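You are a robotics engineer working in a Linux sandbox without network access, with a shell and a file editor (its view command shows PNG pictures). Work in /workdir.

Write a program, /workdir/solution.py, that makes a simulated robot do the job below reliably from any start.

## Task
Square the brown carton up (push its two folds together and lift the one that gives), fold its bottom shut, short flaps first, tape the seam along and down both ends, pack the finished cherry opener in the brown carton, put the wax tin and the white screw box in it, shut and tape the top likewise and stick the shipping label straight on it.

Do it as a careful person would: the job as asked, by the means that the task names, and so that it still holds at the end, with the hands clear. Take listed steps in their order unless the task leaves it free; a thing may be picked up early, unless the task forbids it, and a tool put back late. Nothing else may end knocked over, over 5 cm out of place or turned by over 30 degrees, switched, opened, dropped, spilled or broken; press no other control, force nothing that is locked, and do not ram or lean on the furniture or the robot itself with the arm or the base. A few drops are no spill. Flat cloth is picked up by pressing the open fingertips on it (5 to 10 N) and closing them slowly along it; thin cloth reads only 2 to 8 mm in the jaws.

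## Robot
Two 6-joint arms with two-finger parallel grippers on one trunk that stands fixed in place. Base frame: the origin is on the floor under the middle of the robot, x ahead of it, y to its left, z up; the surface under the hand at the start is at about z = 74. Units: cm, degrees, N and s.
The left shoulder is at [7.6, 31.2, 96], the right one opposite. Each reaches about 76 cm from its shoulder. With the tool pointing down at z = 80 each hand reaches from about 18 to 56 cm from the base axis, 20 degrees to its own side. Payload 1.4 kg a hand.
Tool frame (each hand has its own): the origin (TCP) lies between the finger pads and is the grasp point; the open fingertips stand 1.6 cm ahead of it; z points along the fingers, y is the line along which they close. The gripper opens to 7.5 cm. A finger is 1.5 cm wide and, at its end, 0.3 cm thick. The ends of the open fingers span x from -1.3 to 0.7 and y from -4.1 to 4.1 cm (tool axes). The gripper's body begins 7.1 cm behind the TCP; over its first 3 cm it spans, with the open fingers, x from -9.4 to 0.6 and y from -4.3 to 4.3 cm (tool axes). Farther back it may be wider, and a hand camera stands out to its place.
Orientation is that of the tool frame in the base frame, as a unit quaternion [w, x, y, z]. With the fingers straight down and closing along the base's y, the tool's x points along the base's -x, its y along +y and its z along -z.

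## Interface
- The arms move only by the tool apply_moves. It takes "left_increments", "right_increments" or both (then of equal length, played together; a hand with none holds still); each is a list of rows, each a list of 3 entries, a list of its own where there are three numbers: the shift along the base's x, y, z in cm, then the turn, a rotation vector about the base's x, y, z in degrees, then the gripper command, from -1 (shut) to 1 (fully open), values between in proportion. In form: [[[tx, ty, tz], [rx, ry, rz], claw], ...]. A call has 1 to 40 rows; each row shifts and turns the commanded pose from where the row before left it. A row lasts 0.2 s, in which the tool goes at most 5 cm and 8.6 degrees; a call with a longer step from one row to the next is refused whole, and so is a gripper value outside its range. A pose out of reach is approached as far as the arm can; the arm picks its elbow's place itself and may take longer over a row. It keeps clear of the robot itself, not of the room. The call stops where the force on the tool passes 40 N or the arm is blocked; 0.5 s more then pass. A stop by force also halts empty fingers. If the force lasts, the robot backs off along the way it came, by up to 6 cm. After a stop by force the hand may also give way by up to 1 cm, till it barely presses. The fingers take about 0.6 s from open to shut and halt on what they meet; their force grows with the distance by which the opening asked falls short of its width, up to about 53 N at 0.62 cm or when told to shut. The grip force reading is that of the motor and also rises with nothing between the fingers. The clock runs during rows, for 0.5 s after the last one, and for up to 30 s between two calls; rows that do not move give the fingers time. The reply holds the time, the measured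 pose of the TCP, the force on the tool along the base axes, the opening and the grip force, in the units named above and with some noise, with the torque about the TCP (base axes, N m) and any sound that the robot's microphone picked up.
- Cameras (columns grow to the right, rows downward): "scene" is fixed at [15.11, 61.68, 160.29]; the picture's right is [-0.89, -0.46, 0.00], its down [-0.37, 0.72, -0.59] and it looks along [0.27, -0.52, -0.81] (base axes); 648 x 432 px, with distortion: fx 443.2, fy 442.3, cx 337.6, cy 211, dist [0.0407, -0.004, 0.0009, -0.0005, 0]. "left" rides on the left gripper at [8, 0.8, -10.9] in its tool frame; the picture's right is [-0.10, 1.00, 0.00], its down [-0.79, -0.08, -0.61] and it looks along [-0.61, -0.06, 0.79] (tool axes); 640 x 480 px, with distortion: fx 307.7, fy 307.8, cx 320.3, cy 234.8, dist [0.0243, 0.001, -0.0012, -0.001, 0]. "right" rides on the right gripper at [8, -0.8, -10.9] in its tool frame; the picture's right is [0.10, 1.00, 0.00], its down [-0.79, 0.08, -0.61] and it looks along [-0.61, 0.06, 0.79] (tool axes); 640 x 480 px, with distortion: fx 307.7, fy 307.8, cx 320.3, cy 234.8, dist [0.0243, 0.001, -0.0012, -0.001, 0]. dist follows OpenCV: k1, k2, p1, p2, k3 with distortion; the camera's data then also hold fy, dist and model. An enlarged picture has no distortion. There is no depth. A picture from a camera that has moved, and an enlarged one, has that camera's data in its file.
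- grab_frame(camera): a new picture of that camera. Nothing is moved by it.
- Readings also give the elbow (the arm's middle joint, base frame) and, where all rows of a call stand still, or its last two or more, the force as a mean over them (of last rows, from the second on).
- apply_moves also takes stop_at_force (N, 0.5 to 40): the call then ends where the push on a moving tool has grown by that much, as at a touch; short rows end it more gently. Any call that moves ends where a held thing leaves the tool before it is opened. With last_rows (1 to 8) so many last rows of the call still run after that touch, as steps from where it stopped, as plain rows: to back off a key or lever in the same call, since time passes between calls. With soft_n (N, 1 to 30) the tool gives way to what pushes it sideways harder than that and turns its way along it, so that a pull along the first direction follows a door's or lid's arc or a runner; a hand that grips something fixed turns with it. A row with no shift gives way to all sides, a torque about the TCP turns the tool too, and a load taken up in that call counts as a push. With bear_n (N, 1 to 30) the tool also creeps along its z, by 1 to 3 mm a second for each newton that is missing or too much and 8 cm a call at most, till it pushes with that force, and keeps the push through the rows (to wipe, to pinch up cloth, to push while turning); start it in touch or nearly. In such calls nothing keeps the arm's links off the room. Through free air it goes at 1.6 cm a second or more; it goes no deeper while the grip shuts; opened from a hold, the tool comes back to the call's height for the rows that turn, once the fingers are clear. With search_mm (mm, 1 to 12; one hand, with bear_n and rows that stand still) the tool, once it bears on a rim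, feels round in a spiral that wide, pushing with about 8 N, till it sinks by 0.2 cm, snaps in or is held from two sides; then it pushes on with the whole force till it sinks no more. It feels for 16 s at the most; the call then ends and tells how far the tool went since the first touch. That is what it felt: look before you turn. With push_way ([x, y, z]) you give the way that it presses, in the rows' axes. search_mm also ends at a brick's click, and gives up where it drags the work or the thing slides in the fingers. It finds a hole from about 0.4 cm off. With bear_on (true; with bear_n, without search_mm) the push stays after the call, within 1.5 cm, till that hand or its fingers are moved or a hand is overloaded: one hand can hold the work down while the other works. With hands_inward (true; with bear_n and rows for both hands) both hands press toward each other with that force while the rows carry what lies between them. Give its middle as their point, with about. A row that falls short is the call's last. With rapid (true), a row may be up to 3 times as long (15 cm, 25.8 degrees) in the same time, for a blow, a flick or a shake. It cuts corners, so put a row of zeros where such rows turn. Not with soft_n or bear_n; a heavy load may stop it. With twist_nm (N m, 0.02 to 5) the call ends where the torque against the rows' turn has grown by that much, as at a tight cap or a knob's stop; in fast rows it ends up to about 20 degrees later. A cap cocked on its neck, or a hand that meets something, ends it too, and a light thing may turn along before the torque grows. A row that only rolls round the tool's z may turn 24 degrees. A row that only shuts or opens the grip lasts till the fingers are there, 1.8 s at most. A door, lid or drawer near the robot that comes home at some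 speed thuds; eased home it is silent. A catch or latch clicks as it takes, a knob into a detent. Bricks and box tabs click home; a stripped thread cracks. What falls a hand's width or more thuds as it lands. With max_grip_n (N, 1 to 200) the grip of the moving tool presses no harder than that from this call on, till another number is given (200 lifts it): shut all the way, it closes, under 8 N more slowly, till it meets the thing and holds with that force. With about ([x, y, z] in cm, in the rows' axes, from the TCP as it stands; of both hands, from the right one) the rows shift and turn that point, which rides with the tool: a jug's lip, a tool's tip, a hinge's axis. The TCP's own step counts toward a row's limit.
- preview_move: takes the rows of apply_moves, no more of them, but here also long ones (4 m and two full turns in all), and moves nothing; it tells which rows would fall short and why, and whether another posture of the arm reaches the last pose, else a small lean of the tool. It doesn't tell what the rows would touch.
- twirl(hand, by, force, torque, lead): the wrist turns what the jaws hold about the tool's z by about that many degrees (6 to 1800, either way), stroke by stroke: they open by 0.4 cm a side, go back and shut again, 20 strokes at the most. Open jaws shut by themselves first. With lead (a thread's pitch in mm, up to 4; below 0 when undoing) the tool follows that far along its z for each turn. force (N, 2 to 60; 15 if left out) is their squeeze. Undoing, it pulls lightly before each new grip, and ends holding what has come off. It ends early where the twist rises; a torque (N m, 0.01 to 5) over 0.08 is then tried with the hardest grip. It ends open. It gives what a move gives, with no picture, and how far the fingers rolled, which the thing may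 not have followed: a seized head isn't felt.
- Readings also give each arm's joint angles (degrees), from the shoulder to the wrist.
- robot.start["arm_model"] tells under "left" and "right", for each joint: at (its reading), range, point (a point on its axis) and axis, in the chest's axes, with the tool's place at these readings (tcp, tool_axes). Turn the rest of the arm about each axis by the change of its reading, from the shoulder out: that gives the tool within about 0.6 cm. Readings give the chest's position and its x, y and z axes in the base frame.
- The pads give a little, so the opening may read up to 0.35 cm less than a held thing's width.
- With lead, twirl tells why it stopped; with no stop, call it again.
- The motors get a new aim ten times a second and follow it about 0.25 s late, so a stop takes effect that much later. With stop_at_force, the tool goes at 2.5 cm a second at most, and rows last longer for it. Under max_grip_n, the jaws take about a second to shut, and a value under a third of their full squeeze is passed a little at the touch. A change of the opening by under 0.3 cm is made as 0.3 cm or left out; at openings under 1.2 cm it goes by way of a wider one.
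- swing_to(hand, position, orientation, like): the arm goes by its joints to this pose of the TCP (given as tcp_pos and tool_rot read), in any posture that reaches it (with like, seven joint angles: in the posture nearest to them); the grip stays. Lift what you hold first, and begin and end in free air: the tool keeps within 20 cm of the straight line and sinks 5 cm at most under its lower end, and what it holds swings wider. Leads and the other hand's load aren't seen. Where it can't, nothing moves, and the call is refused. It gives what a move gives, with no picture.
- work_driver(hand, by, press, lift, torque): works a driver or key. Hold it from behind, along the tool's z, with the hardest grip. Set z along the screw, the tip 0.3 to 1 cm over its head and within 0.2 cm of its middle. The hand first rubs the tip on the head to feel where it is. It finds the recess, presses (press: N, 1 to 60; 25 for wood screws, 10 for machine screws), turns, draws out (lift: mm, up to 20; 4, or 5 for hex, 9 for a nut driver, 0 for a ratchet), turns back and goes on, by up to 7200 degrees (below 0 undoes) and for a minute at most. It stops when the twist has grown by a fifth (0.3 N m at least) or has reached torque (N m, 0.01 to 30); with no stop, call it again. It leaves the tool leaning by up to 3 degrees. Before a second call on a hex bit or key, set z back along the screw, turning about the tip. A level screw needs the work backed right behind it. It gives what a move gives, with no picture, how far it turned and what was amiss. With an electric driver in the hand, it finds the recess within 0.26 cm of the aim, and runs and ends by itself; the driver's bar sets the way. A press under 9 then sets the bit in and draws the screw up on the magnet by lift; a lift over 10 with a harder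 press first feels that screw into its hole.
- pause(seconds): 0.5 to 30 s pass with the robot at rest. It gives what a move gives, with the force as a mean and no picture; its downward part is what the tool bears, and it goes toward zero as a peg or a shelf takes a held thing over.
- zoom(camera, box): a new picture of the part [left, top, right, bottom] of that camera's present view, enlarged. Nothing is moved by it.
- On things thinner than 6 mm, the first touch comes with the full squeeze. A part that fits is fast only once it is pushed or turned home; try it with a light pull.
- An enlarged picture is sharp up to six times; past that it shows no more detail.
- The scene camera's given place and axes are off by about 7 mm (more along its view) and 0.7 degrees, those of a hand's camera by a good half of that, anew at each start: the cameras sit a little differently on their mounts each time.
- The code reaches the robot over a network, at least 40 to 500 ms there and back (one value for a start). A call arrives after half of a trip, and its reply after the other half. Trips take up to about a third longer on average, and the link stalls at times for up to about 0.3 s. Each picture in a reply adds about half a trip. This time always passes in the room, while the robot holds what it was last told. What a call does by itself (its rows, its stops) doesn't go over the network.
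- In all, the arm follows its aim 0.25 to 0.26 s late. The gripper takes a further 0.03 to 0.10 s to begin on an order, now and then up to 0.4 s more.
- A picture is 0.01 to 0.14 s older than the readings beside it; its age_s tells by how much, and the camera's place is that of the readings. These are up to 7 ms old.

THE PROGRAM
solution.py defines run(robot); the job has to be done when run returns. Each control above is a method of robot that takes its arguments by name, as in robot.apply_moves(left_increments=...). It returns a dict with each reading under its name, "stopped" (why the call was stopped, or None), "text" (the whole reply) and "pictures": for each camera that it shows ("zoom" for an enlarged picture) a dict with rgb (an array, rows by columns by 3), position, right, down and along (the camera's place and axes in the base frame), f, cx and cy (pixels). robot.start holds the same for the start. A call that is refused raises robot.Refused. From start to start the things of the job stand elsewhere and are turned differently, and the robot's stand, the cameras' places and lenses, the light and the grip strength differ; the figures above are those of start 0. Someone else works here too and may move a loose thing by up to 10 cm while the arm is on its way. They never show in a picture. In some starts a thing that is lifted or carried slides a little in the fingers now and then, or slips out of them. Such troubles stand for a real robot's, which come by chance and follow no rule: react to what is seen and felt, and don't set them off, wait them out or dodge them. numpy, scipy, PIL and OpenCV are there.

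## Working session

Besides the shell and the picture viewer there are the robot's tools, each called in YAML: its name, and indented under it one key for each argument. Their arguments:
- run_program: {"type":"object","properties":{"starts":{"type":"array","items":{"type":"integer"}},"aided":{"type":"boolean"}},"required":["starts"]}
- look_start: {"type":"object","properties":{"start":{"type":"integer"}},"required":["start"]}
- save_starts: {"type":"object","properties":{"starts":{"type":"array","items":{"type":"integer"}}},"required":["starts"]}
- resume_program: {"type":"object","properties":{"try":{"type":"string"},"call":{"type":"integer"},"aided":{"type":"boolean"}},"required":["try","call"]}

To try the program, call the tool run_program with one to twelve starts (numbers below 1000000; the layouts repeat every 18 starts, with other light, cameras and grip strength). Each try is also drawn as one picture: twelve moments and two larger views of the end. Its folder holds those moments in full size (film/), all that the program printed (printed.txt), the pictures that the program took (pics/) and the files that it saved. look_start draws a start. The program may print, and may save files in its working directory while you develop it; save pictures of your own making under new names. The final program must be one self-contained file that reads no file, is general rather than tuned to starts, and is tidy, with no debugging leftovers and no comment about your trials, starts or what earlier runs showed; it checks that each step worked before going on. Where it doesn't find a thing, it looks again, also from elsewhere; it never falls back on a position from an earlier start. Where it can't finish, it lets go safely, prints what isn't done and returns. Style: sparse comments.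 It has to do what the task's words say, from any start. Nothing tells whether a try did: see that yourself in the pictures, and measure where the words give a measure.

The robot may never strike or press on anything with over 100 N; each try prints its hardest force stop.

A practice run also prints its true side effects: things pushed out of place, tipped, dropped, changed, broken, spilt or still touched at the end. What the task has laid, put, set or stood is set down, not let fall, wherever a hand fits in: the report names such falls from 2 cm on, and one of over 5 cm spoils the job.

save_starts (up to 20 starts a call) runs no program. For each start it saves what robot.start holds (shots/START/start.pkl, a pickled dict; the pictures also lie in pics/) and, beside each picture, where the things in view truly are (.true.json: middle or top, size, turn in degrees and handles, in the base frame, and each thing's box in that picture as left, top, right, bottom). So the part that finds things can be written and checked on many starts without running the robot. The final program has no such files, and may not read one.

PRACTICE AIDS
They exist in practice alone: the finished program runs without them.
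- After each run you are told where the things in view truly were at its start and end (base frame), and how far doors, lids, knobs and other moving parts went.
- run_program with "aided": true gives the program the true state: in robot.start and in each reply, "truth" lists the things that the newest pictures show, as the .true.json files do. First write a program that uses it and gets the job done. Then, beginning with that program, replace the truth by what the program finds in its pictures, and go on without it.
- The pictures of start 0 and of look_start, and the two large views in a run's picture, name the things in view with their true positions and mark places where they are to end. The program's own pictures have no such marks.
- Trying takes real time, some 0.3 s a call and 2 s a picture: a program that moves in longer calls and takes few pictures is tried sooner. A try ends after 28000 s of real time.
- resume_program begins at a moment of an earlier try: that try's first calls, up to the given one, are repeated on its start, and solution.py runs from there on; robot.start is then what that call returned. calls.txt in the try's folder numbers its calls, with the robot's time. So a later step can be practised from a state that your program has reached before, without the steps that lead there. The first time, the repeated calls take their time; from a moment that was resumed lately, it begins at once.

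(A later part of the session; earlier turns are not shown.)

```bash
cd /workdir && wc -l src/*.py && cat dev/x3.py
```

```text
   145 src/10_geo.py
   379 src/20_arms.py
   181 src/30_vision.py
   103 src/40_things.py
   181 src/50_eyes.py
   369 src/60_carton.py
   145 src/70_hands.py
   213 src/75_tape.py
   120 src/80_pack.py
    83 src/85_label.py
    73 src/90_job.py
  1992 total
# drop the gun in a given lay, then let the job go on
def drop(job,lay,p,arm_stage=LIFTED,high=7):
    job.bring_gun(arm_stage); a=job.left if job.left.load else job.right
    R=job.random; n=6000
    P=on_table((p[0]+R.uniform(-6,6,n),p[1]+R.uniform(-6,6,n),p[2]+R.uniform(-p[3],p[3],n)))@at(z=high+R.uniform(0,8,n))@turn(R.randn(n,3)*10)@at(*-GUN_MIDDLE)@GUN_LAYS[2*lay]
    k=job.choose(a,(P@inv(a.load.pose))[:,None],P[:,2,3]/30,width=OPEN,skip=('arms',)); job.travel(a,P[k]@inv(a.load.pose))
    job.grip(a,OPEN); job.move(a.way(a.goal@at(z=-2)))
    try: job.grip(a,0)
    except Trouble as e: job.back_off(e)
    job.robot.grab_frame(camera='scene'); say('dropped',{k:v for k,v in DEV.truth.get('blue tape gun',{}).items() if k in('centre','yaw','tilt','call')})
def desc(a):
    g=inv(a.load.pose); return f'{a.name[0]}({g[0,3]:.0f} z{ints(g[:3,2]*9)} x{g[0,0]:.0f}) o{a.opening}'
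@wrap(Job,'hand_over')
def _(go,s,g,*a): go(); say(f' #{DEV.calls} passed',desc(s.other(g)))
def start(job,k):
    for d in DROPS:
        drop(job,*d)
        def step():
            if job.gun_stage==ON_TABLE: job.find('gun',job.right); P=job.place['gun']; say('found',apply(P,GUN_MIDDLE+2.9*EZ),P[:3,0],P[:3,2],{k:v for k,v in DEV.truth.get('blue tape gun',{}).items() if k in('centre','yaw','tilt','call')})
            job.bring_gun(FOR_LEFT)
        _attempt(job,k,step)
    job.bring_gun(ON_TABLE); job.find('gun',job.right); say('astray',job.gun_astray())
DEV.start=start
DROPS=[(2,(40,28,0,180),FOR_LEFT),(3,(40,-32,180,60),FOR_RIGHT,10),(0,(40,-32,180,50),FOR_RIGHT),(2,(40,-30,0,180),FOR_RIGHT,22)]
```

```bash
cd /workdir && cat src/10_geo.py src/20_arms.py
```

```text
"""Squares, packs, tapes and labels a carton. Units: cm, degrees, N. Poses are 4x4 matrices or stacks of them."""
import re
import time
from collections import namedtuple
from contextlib import suppress

import cv2
import numpy as np
from numpy.linalg import inv, norm
from scipy.spatial.transform import Rotation


class Trouble(Exception):
    """A step went wrong."""


class Slipped(Trouble):
    """A held thing left the fingers."""


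# ---------------------------------------------------------------- geometry

EX, EY, EZ = np.eye(3)
HERE = np.eye(4)


def vec(*parts):
    return np.stack(np.broadcast_arrays(*parts), -1).astype(float)


def unit(v):
    return v / (norm(v, axis=-1, keepdims=True) + 1e-12)


def ramp(x, low, high):
    return np.clip((x - low) / (high - low), 0, 1)


def sincos(angle):
    return np.sin(np.radians(angle)), np.cos(np.radians(angle))


def grid(*ranges):
    return [a.ravel().astype(float) for a in np.meshgrid(*ranges, indexing="ij")]


def at(x=0, y=0, z=0):
    p = vec(x, y, z)
    T = np.zeros(p.shape[:-1] + (4, 4)) + HERE
    T[..., :3, 3] = p
    return T


def turn_in_plane(i, j, angle):
    s, c = sincos(angle)
    T = np.zeros(np.shape(angle) + (4, 4)) + HERE
    T[..., i, i], T[..., j, j], T[..., j, i], T[..., i, j] = c, c, s, -s
    return T


def rx(angle):
    return turn_in_plane(1, 2, angle)


def ry(angle):
    return turn_in_plane(2, 0, angle)


def rz(angle):
    return turn_in_plane(0, 1, angle)


def turn(rotvec):
    T = np.zeros(np.shape(rotvec)[:-1] + (4, 4)) + HERE
    T[..., :3, :3] = Rotation.from_rotvec(np.radians(rotvec)).as_matrix()
    return T


def rotvec(T):
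    return np.degrees(Rotation.from_matrix(T[..., :3, :3]).as_rotvec())


def pos(T):
    return T[..., :3, 3]


def yaw(T):
    return np.degrees(np.arctan2(-T[..., 0, 1], T[..., 1, 1]))


def along(T, vectors):
    return vectors @ np.swapaxes(T[..., :3, :3], -1, -2)


def apply(T, points):
    return along(T, points) + (pos(T) if np.ndim(points) == 1 else pos(T)[..., None, :])


def between(A, B, shares):
    T = turn(np.outer(shares, rotvec(B @ inv(A)))) @ A
    T[:, :3, 3] = pos(A) + np.outer(shares, pos(B) - pos(A))
    return T


Solid = namedtuple("Solid", "frame corners edges")


def prism(outline, low, high, frame=HERE):
    n = len(outline)
    rims = [(k + i, k + (i + 1) % n) for k in (0, n) for i in range(n)]
    corners = np.array([[*p, z] for z in (low, high) for p in outline], float)
    return Solid(frame, corners, np.array(rims + [(i, i + n) for i in range(n)]))


def block(xs, ys, zs, frame=HERE):
    return prism([(xs[0], ys[0]), (xs[1], ys[0]), (xs[1], ys[1]), (xs[0], ys[1])], *zs, frame)


def drum(x, y, radius, low, high, sides=20):
    return prism(vec(*sincos(np.arange(sides) * 360 / sides)) * radius + (x, y), low, high)


def placed(T, solids):
    return [Solid(T @ s.frame, s.corners, s.edges) for s in solids]


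def corners(solids):
    return np.vstack([apply(s.frame, s.corners) for s in solids])


def distance(points, solid):
    """Signed distance to the solid's bounding box."""
    low, high = solid.corners.min(0), solid.corners.max(0)
    d = np.abs((points - pos(solid.frame)) @ solid.frame[:3, :3] - (low + high) / 2) - (high - low) / 2
    deepest = np.maximum(np.maximum(d[..., 0], d[..., 1]), d[..., 2])
    return np.sqrt(np.maximum(d, 0) ** 2 @ np.ones(3)) + np.minimum(deepest, 0)


def behind(points, eye, solid):
    """Whether the solid's bounding box hides each point from the eye."""
    points, eye = apply(inv(solid.frame), points), apply(inv(solid.frame), eye)
    cuts = np.array([(bound - points) / (eye - points + 1e-9) for bound in (solid.corners.min(0), solid.corners.max(0))])
    return np.maximum(cuts.min(0).max(-1), 0.02) < cuts.max(0).min(-1)


# ---------------------------------------------------------------- arms

JOINT_LOW = vec(-148, -88, 18, -88, -88, -118)
JOINT_HIGH = vec(148, 118, 175, 88, 88, 118)
JOINT_AXES = (2, 1, 1, 1, 2, 0)
JOINT_GIVE = np.degrees(1 / vec(80, 80, 80, 10, 10, 10))  # degrees per N m
UNREAD_GIVE = vec(0.1, 0.1, 0.1, 0.1, 0.1, 0.1)  # flex behind the motors, as a share of their own
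MOST_SAG = 4.6
MOST_DROOP = 7.0  # a hand that truly ends a call much farther from its command counts as blocked, unless it pushes hard
OPEN = 7.5
DOWN = ry(180)
TIP = vec(-0.3, 0, 1.6)
BY_TIP = at(*-TIP)

# Balls (x, y, z, radius) that cover the links, by the link's number.
LINK_BALLS = {
    1: np.array([(0, 0, 0, 5), (0, 0, 7, 4.5), (0, 0, 13, 4.5), (0, 0, 20, 4.5), (0, 0, 26.4, 5)]),
    2: np.array([(4, 0, 5, 4.5), (10, 0, 6, 4), (15, 0, 6, 4), (20, 0, 6, 4)]),
    3: np.array([(0, 0, 0, 4.8), (4, 0, 3, 4.3), (7.4, 0, 6, 4.5)]),
}
BODY_BALLS = np.array([(-4.4, 0, -16.6, 4.5), (-4.4, 0, -12, 3.6), (-2, 2.3, -8.3, 2.8), (-2, -2.3, -8.3, 2.8), (-6.8, 2.3, -8.3, 2.8),
                       (-6.8, -2.3, -8.3, 2.8), (8.3, 0, -12, 2.2), (5, 0, -12.7, 1.5), (2.2, 0, -12.7, 1.5)])
FINGER_BALLS = np.array([(0.3, 0.1, 1.2, 0.4), (-0.9, 0.1, 1.2, 0.4), (0, 0.2, -0.6, 0.7), (-1.6, 0.2, -0.8, 0.7),
                         (-0.5, 0.7, -2.6, 1.2), (-2.8, 0.7, -3, 1.2), (-1, 1.2, -5, 1.7), (-4.8, 1.2, -5.4, 1.7),
                         (-8, 1.4, -6.8, 1.7)])
UPPER_ARM, FOREARM_END, CAMERA_BALL, BARE_ARM = 5, 12, 18, 39

Load = namedtuple("Load", "name pose weight centre balls")


def hand_balls(width):
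    return np.vstack([BODY_BALLS] + [(FINGER_BALLS + (0, width / 2, 0, 0)) * (1, s, 1, 1) for s in (1, -1)])


def links(side, q):
    """The frames of the six links and of the tool."""
    q = np.moveaxis(q, -1, 0)
    frames = [at(6, 30 * side, 96) @ rz(q[0])]
    for step in (at(2) @ ry(q[1]), at(z=26.4) @ ry(q[2] - 90), at(24.5, 0, 6) @ ry(q[3]),
                 at(7.4) @ rz(q[4]), rx(q[5]), ry(90) @ at(4.4, 0, 16.63)):
        frames.append(frames[-1] @ step)
    return frames


def joints(side, T):
    """Joint angles for a tool pose, and how much farther the arm could stretch."""
    wrist = apply(T, vec(-4.4, 0, -16.63)) - vec(6, 30 * side, 96)
    swing = np.arctan2(wrist[..., 1], wrist[..., 0])
    M = rz(-np.degrees(swing)) @ T @ ry(-90)
    pitch = np.arctan2(-M[..., 2, 0], M[..., 0, 0])
    out = norm(wrist[..., :2], axis=-1) - 2 - 7.4 * np.cos(pitch)
    up = wrist[..., 2] + 7.4 * np.sin(pitch)
    a, b, d = 26.4, np.hypot(24.5, 6), np.hypot(out, up)
    shoulder = np.arctan2(out, up) - np.arccos(np.clip((a * a + d * d - b * b) / (2 * a * d), -1, 1))
    elbow = np.pi - np.arccos(np.clip((a * a + b * b - d * d) / (2 * a * b), -1, 1)) + np.arctan2(6, 24.5)
    return np.degrees(vec(swing, shoulder, elbow, pitch - shoulder - elbow + np.pi / 2,
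                          np.arcsin(np.clip(M[..., 1, 0], -1, 1)), np.arctan2(-M[..., 1, 2], M[..., 1, 1]))), a + b - d


class Arm:
    """One arm. Poses and angles are the true ones: the readings corrected by the calibration."""

    def __init__(self, name, reply):
        self.name, self.side = name, 1 if name == "left" else -1
        self.offset, self.base = np.zeros(6), HERE
        self.trim, self.width, self.load, self.idle = np.zeros(6), OPEN, None, False
        self.sent = None
        self.read(reply)
        self.relax()

    def read(self, reply):
        w, *xyz = reply[self.name + "_tool_rot"]
        self.read_pose = at(*reply[self.name + "_tcp_pos"])
        self.read_pose[:3, :3] = Rotation.from_quat([*xyz, w]).as_matrix()
        self.opening = reply[self.name + "_opening"]
        motors = joints(self.side, self.read_pose)[0]
        if self.sent is None:
            self.sent = links(self.side, motors + (self.opening > 1.4) * self.carrying(motors) * JOINT_GIVE)[-1]
        self.lag = joints(self.side, self.sent)[0] - motors
        self.raw = motors - UNREAD_GIVE * self.lag

    def relax(self):
        self.goal, self.push, self.point = self.pose, np.zeros(3), TIP

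    @property
    def q(self):
        return self.raw + self.offset

    @property
    def pose(self):
        return self.tool(self.q)

    def tool(self, q):
        return self.base @ links(self.side, q)[-1]

    def solve(self, T, push=0 * EZ, point=TIP):
        """Joint angles for a pose and their margin to the limits, below 0 if it is out of reach."""
        q, spare = joints(self.side, inv(self.base) @ T)
        motors = np.array([q - self.offset, self.motors(q, push, point)])
        return q, np.minimum(np.minimum(motors - JOINT_LOW, JOINT_HIGH - motors).min((0, -1)), 6 * spare)

    def levers(self, q, point):
        """Joint torques per newton at a point of the tool."""
        frames = links(self.side, q)
        p = apply(frames[-1], point)
        return np.stack([np.cross(F[..., :3, k], p - pos(F)) / 100 for F, k in zip(frames, JOINT_AXES)], -2)

    def carrying(self, q):
        if not self.load:
            return 0
        return self.levers(q, apply(self.load.pose, self.load.centre))[..., 2] * self.load.weight

    def motors(self, q, push, point):
        """The angles to ask for, so that the soft joints stand at q while the hand pushes."""
        torque = (self.levers(q, point) * push[..., None, :]).sum(-1) if push.any() else 0
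        return q - self.offset + (torque + self.carrying(q)) * JOINT_GIVE * (1 + UNREAD_GIVE)

    def sag(self, q):
        return norm(pos(self.tool(q + self.carrying(q) * JOINT_GIVE) - self.tool(q)), axis=-1) if self.load else 0

    def command(self, q, push):
        return links(self.side, np.clip(self.motors(q, push, self.point) + self.trim, JOINT_LOW + 0.5, JOINT_HIGH - 0.5))[-1]

    def eased(self, q):
        """The command to end a call on, with a light push let off as far as MOST_SAG needs."""
        commands = self.command(q + np.zeros((11, 1)), np.outer(np.linspace(1, 0, 11), self.push))
        far = norm(pos(commands - links(self.side, q - self.offset)[-1]), axis=1) > MOST_SAG - 0.7
        return commands[far[:-1].sum() * (norm(self.push) < 12)]

    def overshoot(self, command):
        """Where to dwell before a call's last row, so that the laden hand ends it within MOST_DROOP."""
        q = joints(self.side, command)[0] + self.offset
        droop = pos(command - self.tool(q - self.carrying(q) * JOINT_GIVE * (1 + UNREAD_GIVE)))
        return at(*unit(droop) * np.clip(1.5 * (norm(droop) - MOST_DROOP), 0, 4)) @ command

    def felt(self):
        """The push that the joints' lag shows."""
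        weight = 1 / vec(0.5, 0.8, 0.8, 0.08, 0.08, 0.08)
        torque = self.lag / JOINT_GIVE - self.carrying(self.q)
        return np.linalg.lstsq(self.levers(self.q, self.point) * weight[:, None], torque * weight, rcond=None)[0]

    def balls(self, q, width=None):
        frames = links(self.side, q)
        parts = [*LINK_BALLS.items(), (6, hand_balls(self.width if width is None else width))]
        if self.load:
            parts.append((6, np.c_[apply(self.load.pose, self.load.balls[:, :3]), self.load.balls[:, 3]]))
        centres = np.concatenate([apply(frames[k], b[:, :3]) for k, b in parts], -2) + pos(self.base)
        return centres, np.concatenate([b[:, 3] for _, b in parts])

    def aimed_balls(self, poses, push):
        """Where a pushing arm is told to be, which is what the robot keeps clear of itself."""
        return self.balls(self.motors(self.solve(poses)[0], push, TIP) + self.offset, 0)

    def way(self, poses, push=(0, 0, 0), point=None):
        """A straight way through poses, pushing at a point of the tool."""
        poses = np.reshape(poses, (-1, 4, 4))
        push = np.reshape(push, (-1, 3))
        count = max(len(poses), len(push))
        return self, poses * np.ones((count, 1, 1)), push * np.ones((count, 1)), self.point if point is None else point


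def ball_gap(a, radii_a, b, radii_b):
    squares = (a ** 2).sum(-1)[..., None] + (b ** 2).sum(-1)[..., None, :] - 2 * a @ np.swapaxes(b, -1, -2)
    return (np.sqrt(np.abs(squares)) - radii_a[:, None] - radii_b).min((-1, -2))


def merit_of(rating):
    return np.minimum(rating, 4 * rating - 1)


PLATFORM = block((-12, 16), (-40.5, 40.5), (81, 89))
MAST_RADIUS = 4


class Motion:
    """Moves the arms round whatever self.room holds."""

    def __init__(self, robot):
        self.robot = robot
        self.arms = self.left, self.right = Arm("left", robot.start), Arm("right", robot.start)
        self.room = {}
        self.heard = ""
        self.random = np.random.RandomState(0)

    def other(self, arm):
        return self.right if arm is self.left else self.left

    def take(self, reply):
        """Read a reply; raise if the call ended early."""
        short = re.findall(r"(left|right) hand out of reach", reply["text"])
        self.heard += " " + str(reply.get("heard", ""))
        for arm in self.arms:
            if reply["stopped"] or arm.name in short:
                arm.sent = None
            arm.read(reply)
        if reply["stopped"] or short:
            for arm in self.arms:
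                arm.relax()
            why = reply["stopped"] or "a pose was out of reach"
            raise (Slipped if "left the tool" in why else Trouble)(why)

    def pause(self, seconds):
        self.take(self.robot.pause(seconds=seconds))

    def anchor(self, arm):
        """Set the commanded pose anew, since a stop leaves it only roughly known."""
        aim = arm.command(arm.q, 0 * EZ)
        with suppress(self.robot.Refused):
            reply = self.robot.swing_to(hand=arm.name, position=pos(aim).tolist(),
                                        orientation=np.roll(Rotation.from_matrix(aim[:3, :3]).as_quat(), 1).tolist())
            arm.sent = aim
            self.take(reply)

    def send(self, commands, lead=4.9, batch=37, **options):
        """Play each arm's commanded poses together, in rows no longer than the robot takes."""
        paths = {arm: np.concatenate([[arm.sent], poses]) for arm, poses in commands.items()}
        parts = np.max([np.maximum(norm(np.diff(pos(P), axis=0), axis=1) / 4.9, norm(rotvec(P[1:] @ inv(P[:-1])), axis=1) / 8.5)
                        for P in paths.values()], 0)
        parts = np.r_[parts[0] * max(4.9 / lead, 1), parts[1:]].astype(int) + 1
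        paths = {arm: np.concatenate([P[:1]] + [between(A, B, np.arange(1, n + 1) / n) for A, B, n in zip(P, P[1:], parts)])
                 for arm, P in paths.items()}
        laden = any(arm.load and arm.load.weight > 2 for arm in paths)
        for first in range(0, parts.sum(), batch):
            rows = {}
            for arm, P in paths.items():
                P = P[first:first + batch + 1]
                if laden:
                    P = np.array([*P, *[arm.overshoot(P[-1])] * 2, P[-1]])
                steps = zip(np.diff(pos(P), axis=0).tolist(), rotvec(P[1:] @ inv(P[:-1])).tolist())
                rows[arm.name + "_increments"] = [[*step, float(2 * arm.width / OPEN - 1)] for step in steps]
            reply = self.robot.apply_moves(**rows, **options)
            played = max(map(int, re.findall(r"hand out of reach.*?row (\d+)", reply["text"])), default=batch)
            for arm, P in paths.items():
                arm.sent = P[first:first + played + 1][-1]
            self.take(reply)

    def move(self, *ways, step=2.0, spin=6.0, **options):
        """Follow straight ways with one hand, or with both in step."""
        count = max(len(w[1]) for w in ways)
        stations = np.arange(count + 1)
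        paths = [(arm, np.concatenate([[arm.goal], P])[np.minimum(stations, len(P))],
                  np.vstack([arm.push, F])[np.minimum(stations, len(P))], point) for arm, P, F, point in ways]
        parts = np.max([np.max([norm(np.diff(apply(P, point), axis=0), axis=1) / step, norm(np.diff(F, axis=0), axis=1) / (3 * step),
                                norm(rotvec(P[1:] @ inv(P[:-1])), axis=1) / spin], 0) for _, P, F, point in paths], 0).astype(int) + 1
        shares = [np.arange(1, n + 1) / n for n in parts]
        commands = {}
        for arm, P, F, point in paths:
            q, margin = arm.solve(np.concatenate([between(A, B, s) for A, B, s in zip(P, P[1:], shares)]))
            if margin.min() < -6:
                raise Trouble(f"the {arm.name} hand cannot reach its way")
            arm.point = point
            commands[arm] = arm.command(q, np.vstack([a + np.outer(s, b - a) for a, b, s in zip(F, F[1:], shares)]))
        for arm, P, F, _ in paths:
            arm.goal, arm.push = P[-1], F[-1]
        if any(arm.push.any() for arm in commands):
            commands = {arm: np.array([*P, P[-1], arm.eased(arm.solve(arm.goal)[0])]) for arm, P in commands.items()}
        self.send(commands, 1.5 * step, **options)

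    def shift(self, arm, by, **options):
        self.move(arm.way(at(*by) @ arm.goal), **options)

    def settle(self, *arms, within=0.25):
        """Trim away what friction leaves between the hands and their goals."""
        for _ in range(3):
            misses = {arm: norm(apply(arm.pose - arm.goal, arm.point)) for arm in arms}
            late = [arm for arm in arms if misses[arm] > within]
            if not late:
                return
            for arm in late:
                if misses[arm] > 1 and norm(arm.felt() - arm.push) > 11:
                    raise Trouble(f"the {arm.name} hand meets something")
                arm.trim = arm.trim + 0.7 * np.clip(arm.solve(arm.goal)[0] - arm.q, -1.5, 1.5)
            self.move(*[arm.way(arm.goal, arm.push) for arm in late])

    def grip(self, arm, width, force=None):
        arm.width = width
        self.move(arm.way(arm.goal, arm.push), **({"max_grip_n": force} if force else {}))

    def clearance(self, arm, q, skip=(), width=None, touch=()):
        """The least gap between the arm at q and all else; its fingertips and load may touch the things named."""
        centres, radii = arm.balls(q, arm.opening if width is None and arm.load else width)
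        gaps = [(norm(centres[..., :2], axis=-1) - radii - MAST_RADIUS).min(-1),
                (distance(centres, PLATFORM) - radii)[..., UPPER_ARM:].min(-1), distance(centres[..., CAMERA_BALL, :], PLATFORM) - 3.8,
                ball_gap(centres[..., FOREARM_END:, :], radii[FOREARM_END:], centres[..., :UPPER_ARM, :], radii[:UPPER_ARM])]
        other = self.other(arm)
        if "arms" not in skip:
            gaps.append(ball_gap(centres, radii, *other.balls(other.q, other.opening)))
        spared = np.where((radii < 1) | (np.arange(len(radii)) >= BARE_ARM), -99, radii)
        gaps += [(distance(centres, solid) - (spared if name in touch else radii)).min(-1)
                 for name, solids in self.room.items() if name not in skip for solid in solids]
        return np.min(gaps, 0)

    def rate(self, arm, poses, room=2.5, push=0 * EZ, point=TIP, **how):
        """How comfortably the arm stands at each pose: 1 at best, below 0 where it cannot."""
        q, margin = arm.solve(poses, push, point)
        rating = np.asarray(np.minimum(margin / 12, np.minimum(MOST_SAG - arm.sag(q), 1)))
        near = rating > -0.5
        rating[near] = np.minimum(rating[near], self.clearance(arm, q[near], **how) / room)
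        return rating

    def best(self, arm, ways, cost=0, **how):
        """The best of several ways, each a stack of poses: its rating and its number."""
        rating = self.rate(arm, ways, **how).reshape(len(ways), -1).min(1)
        k = np.argmax(merit_of(rating) - cost)
        return rating[k], k

    def choose(self, arm, ways, cost=0, **how):
        rating, k = self.best(arm, ways, cost, **how)
        if rating < -0.2:
            raise Trouble(f"the {arm.name} hand has no room to work")
        return k

    def route(self, arm, goal, room=2.7):
        """Joint angles to pass on the way to a goal, found by growing a tree from each end."""
        width = arm.opening if arm.load else max(arm.width, arm.opening)
        ends = np.array([arm.solve(arm.goal)[0], goal])
        tight = self.clearance(arm, ends, width=width) - 0.3
        pace = vec(1, 1, 1, 0.7, 0.6, 0.5)

        def free(a, b):
            """For stacks of joint-space lines, the share of each that is free."""
            count = int(norm((b - a) * pace, axis=-1).max() / 3.5) + 2
            q = a[:, None] + (b - a)[:, None] * np.linspace(0, 1, count + 1)[1:, None]
            need = np.minimum((tight + 0.06 * norm((q[..., None, :] - ends) * pace, axis=-1)).min(-1), room)
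            return np.cumprod(self.clearance(arm, q, width=width) >= need, 1).mean(1)

        if free(ends[:1], ends[1:])[0] == 1:
            return ends
        trees = [[[ends[0]]], [[ends[1]]]]
        for attempt in range(30):
            grown, facing = trees[attempt % 2], trees[1 - attempt % 2]
            aims = ends[0] + np.outer(self.random.rand(30), ends[1] - ends[0])
            aims[:8] = grown[0][0]
            aims[:16] = arm.solve(at(*(7 * self.random.randn(16, 3) + 8 * EZ).T) @ arm.tool(aims[:16]))[0]
            aims[16:] += self.random.randn(14, 6) * (14 + attempt) / pace
            aims, room = np.clip(aims, JOINT_LOW + vec(8, 8, 25, 8, 8, 8), JOINT_HIGH - 8), 0.95 * room

            def nearest(tree, targets):
                tips = np.array([path[-1] for path in tree])
                k = norm((tips - targets[:, None]) * pace, axis=2).argmin(1)
                return [tree[i] for i in k], tips[k]

            stems, tips = nearest(grown, aims)
            shares = free(tips, aims)
            tips = tips + (aims - tips) * shares[:, None]
            new = [stem + [tip] for stem, tip in zip(stems, tips)]
            grown += [path for path, share in zip(new, shares) if share > 0]
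            rests, meets = nearest(facing, tips)
            paths = [np.array(a + b[::-1]) for a, b, share in zip(new, rests, free(tips, meets)) if share == 1]
            if paths:
                path = min(paths, key=lambda p: norm(np.diff(p, axis=0) * pace, axis=1).sum())
                return path[::-1] if attempt % 2 else path
        raise Trouble(f"the {arm.name} arm finds no free way")

    def travel(self, arm, way, width=None):
        """Go through free air to a pose, or to the start of a way; the other arm makes room for all of it if it is idle."""
        way = np.reshape(way, (-1, 4, 4))
        goals, margins = arm.solve(way)
        if margins[0] < -3:
            raise Trouble(f"the {arm.name} hand cannot reach its goal")
        other = self.other(arm)
        if ball_gap(*arm.balls(goals, width), *other.balls(other.q)).min() < 3 and other.idle:
            self.rest(other)
        arm.width, arm.idle = arm.width if width is None else width, False
        path = self.route(arm, goals[0])
        q = np.vstack([np.linspace(a, b, 60) for a, b in zip(path, path[1:])])
        P = arm.tool(q)
        rows = np.maximum(norm(np.diff(pos(P), axis=0), axis=1) / 4.5, norm(rotvec(P[1:] @ inv(P[:-1])), axis=1) / 7.8)
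        rows = np.r_[0, np.cumsum(np.maximum(rows, np.abs(np.diff(q, axis=0)).max(1) / 9))]
        marks = np.r_[np.linspace(0, max(rows[-1] - 0.4, 0), int(rows[-1]) + 2)[1:], rows[-1]]
        q = vec(*[np.interp(marks, rows, angles) for angles in q.T])
        arm.goal, arm.push, arm.point, arm.trim = way[0], np.zeros(3), TIP, np.zeros(6)
        self.send({arm: arm.command(q, np.zeros(3))})

    def rest(self, arm):
        """Draw the arm up and aside."""
        self.travel(arm, arm.tool(vec(5 + 5 * arm.side, -25, 95, 55, 0, 0)))
```

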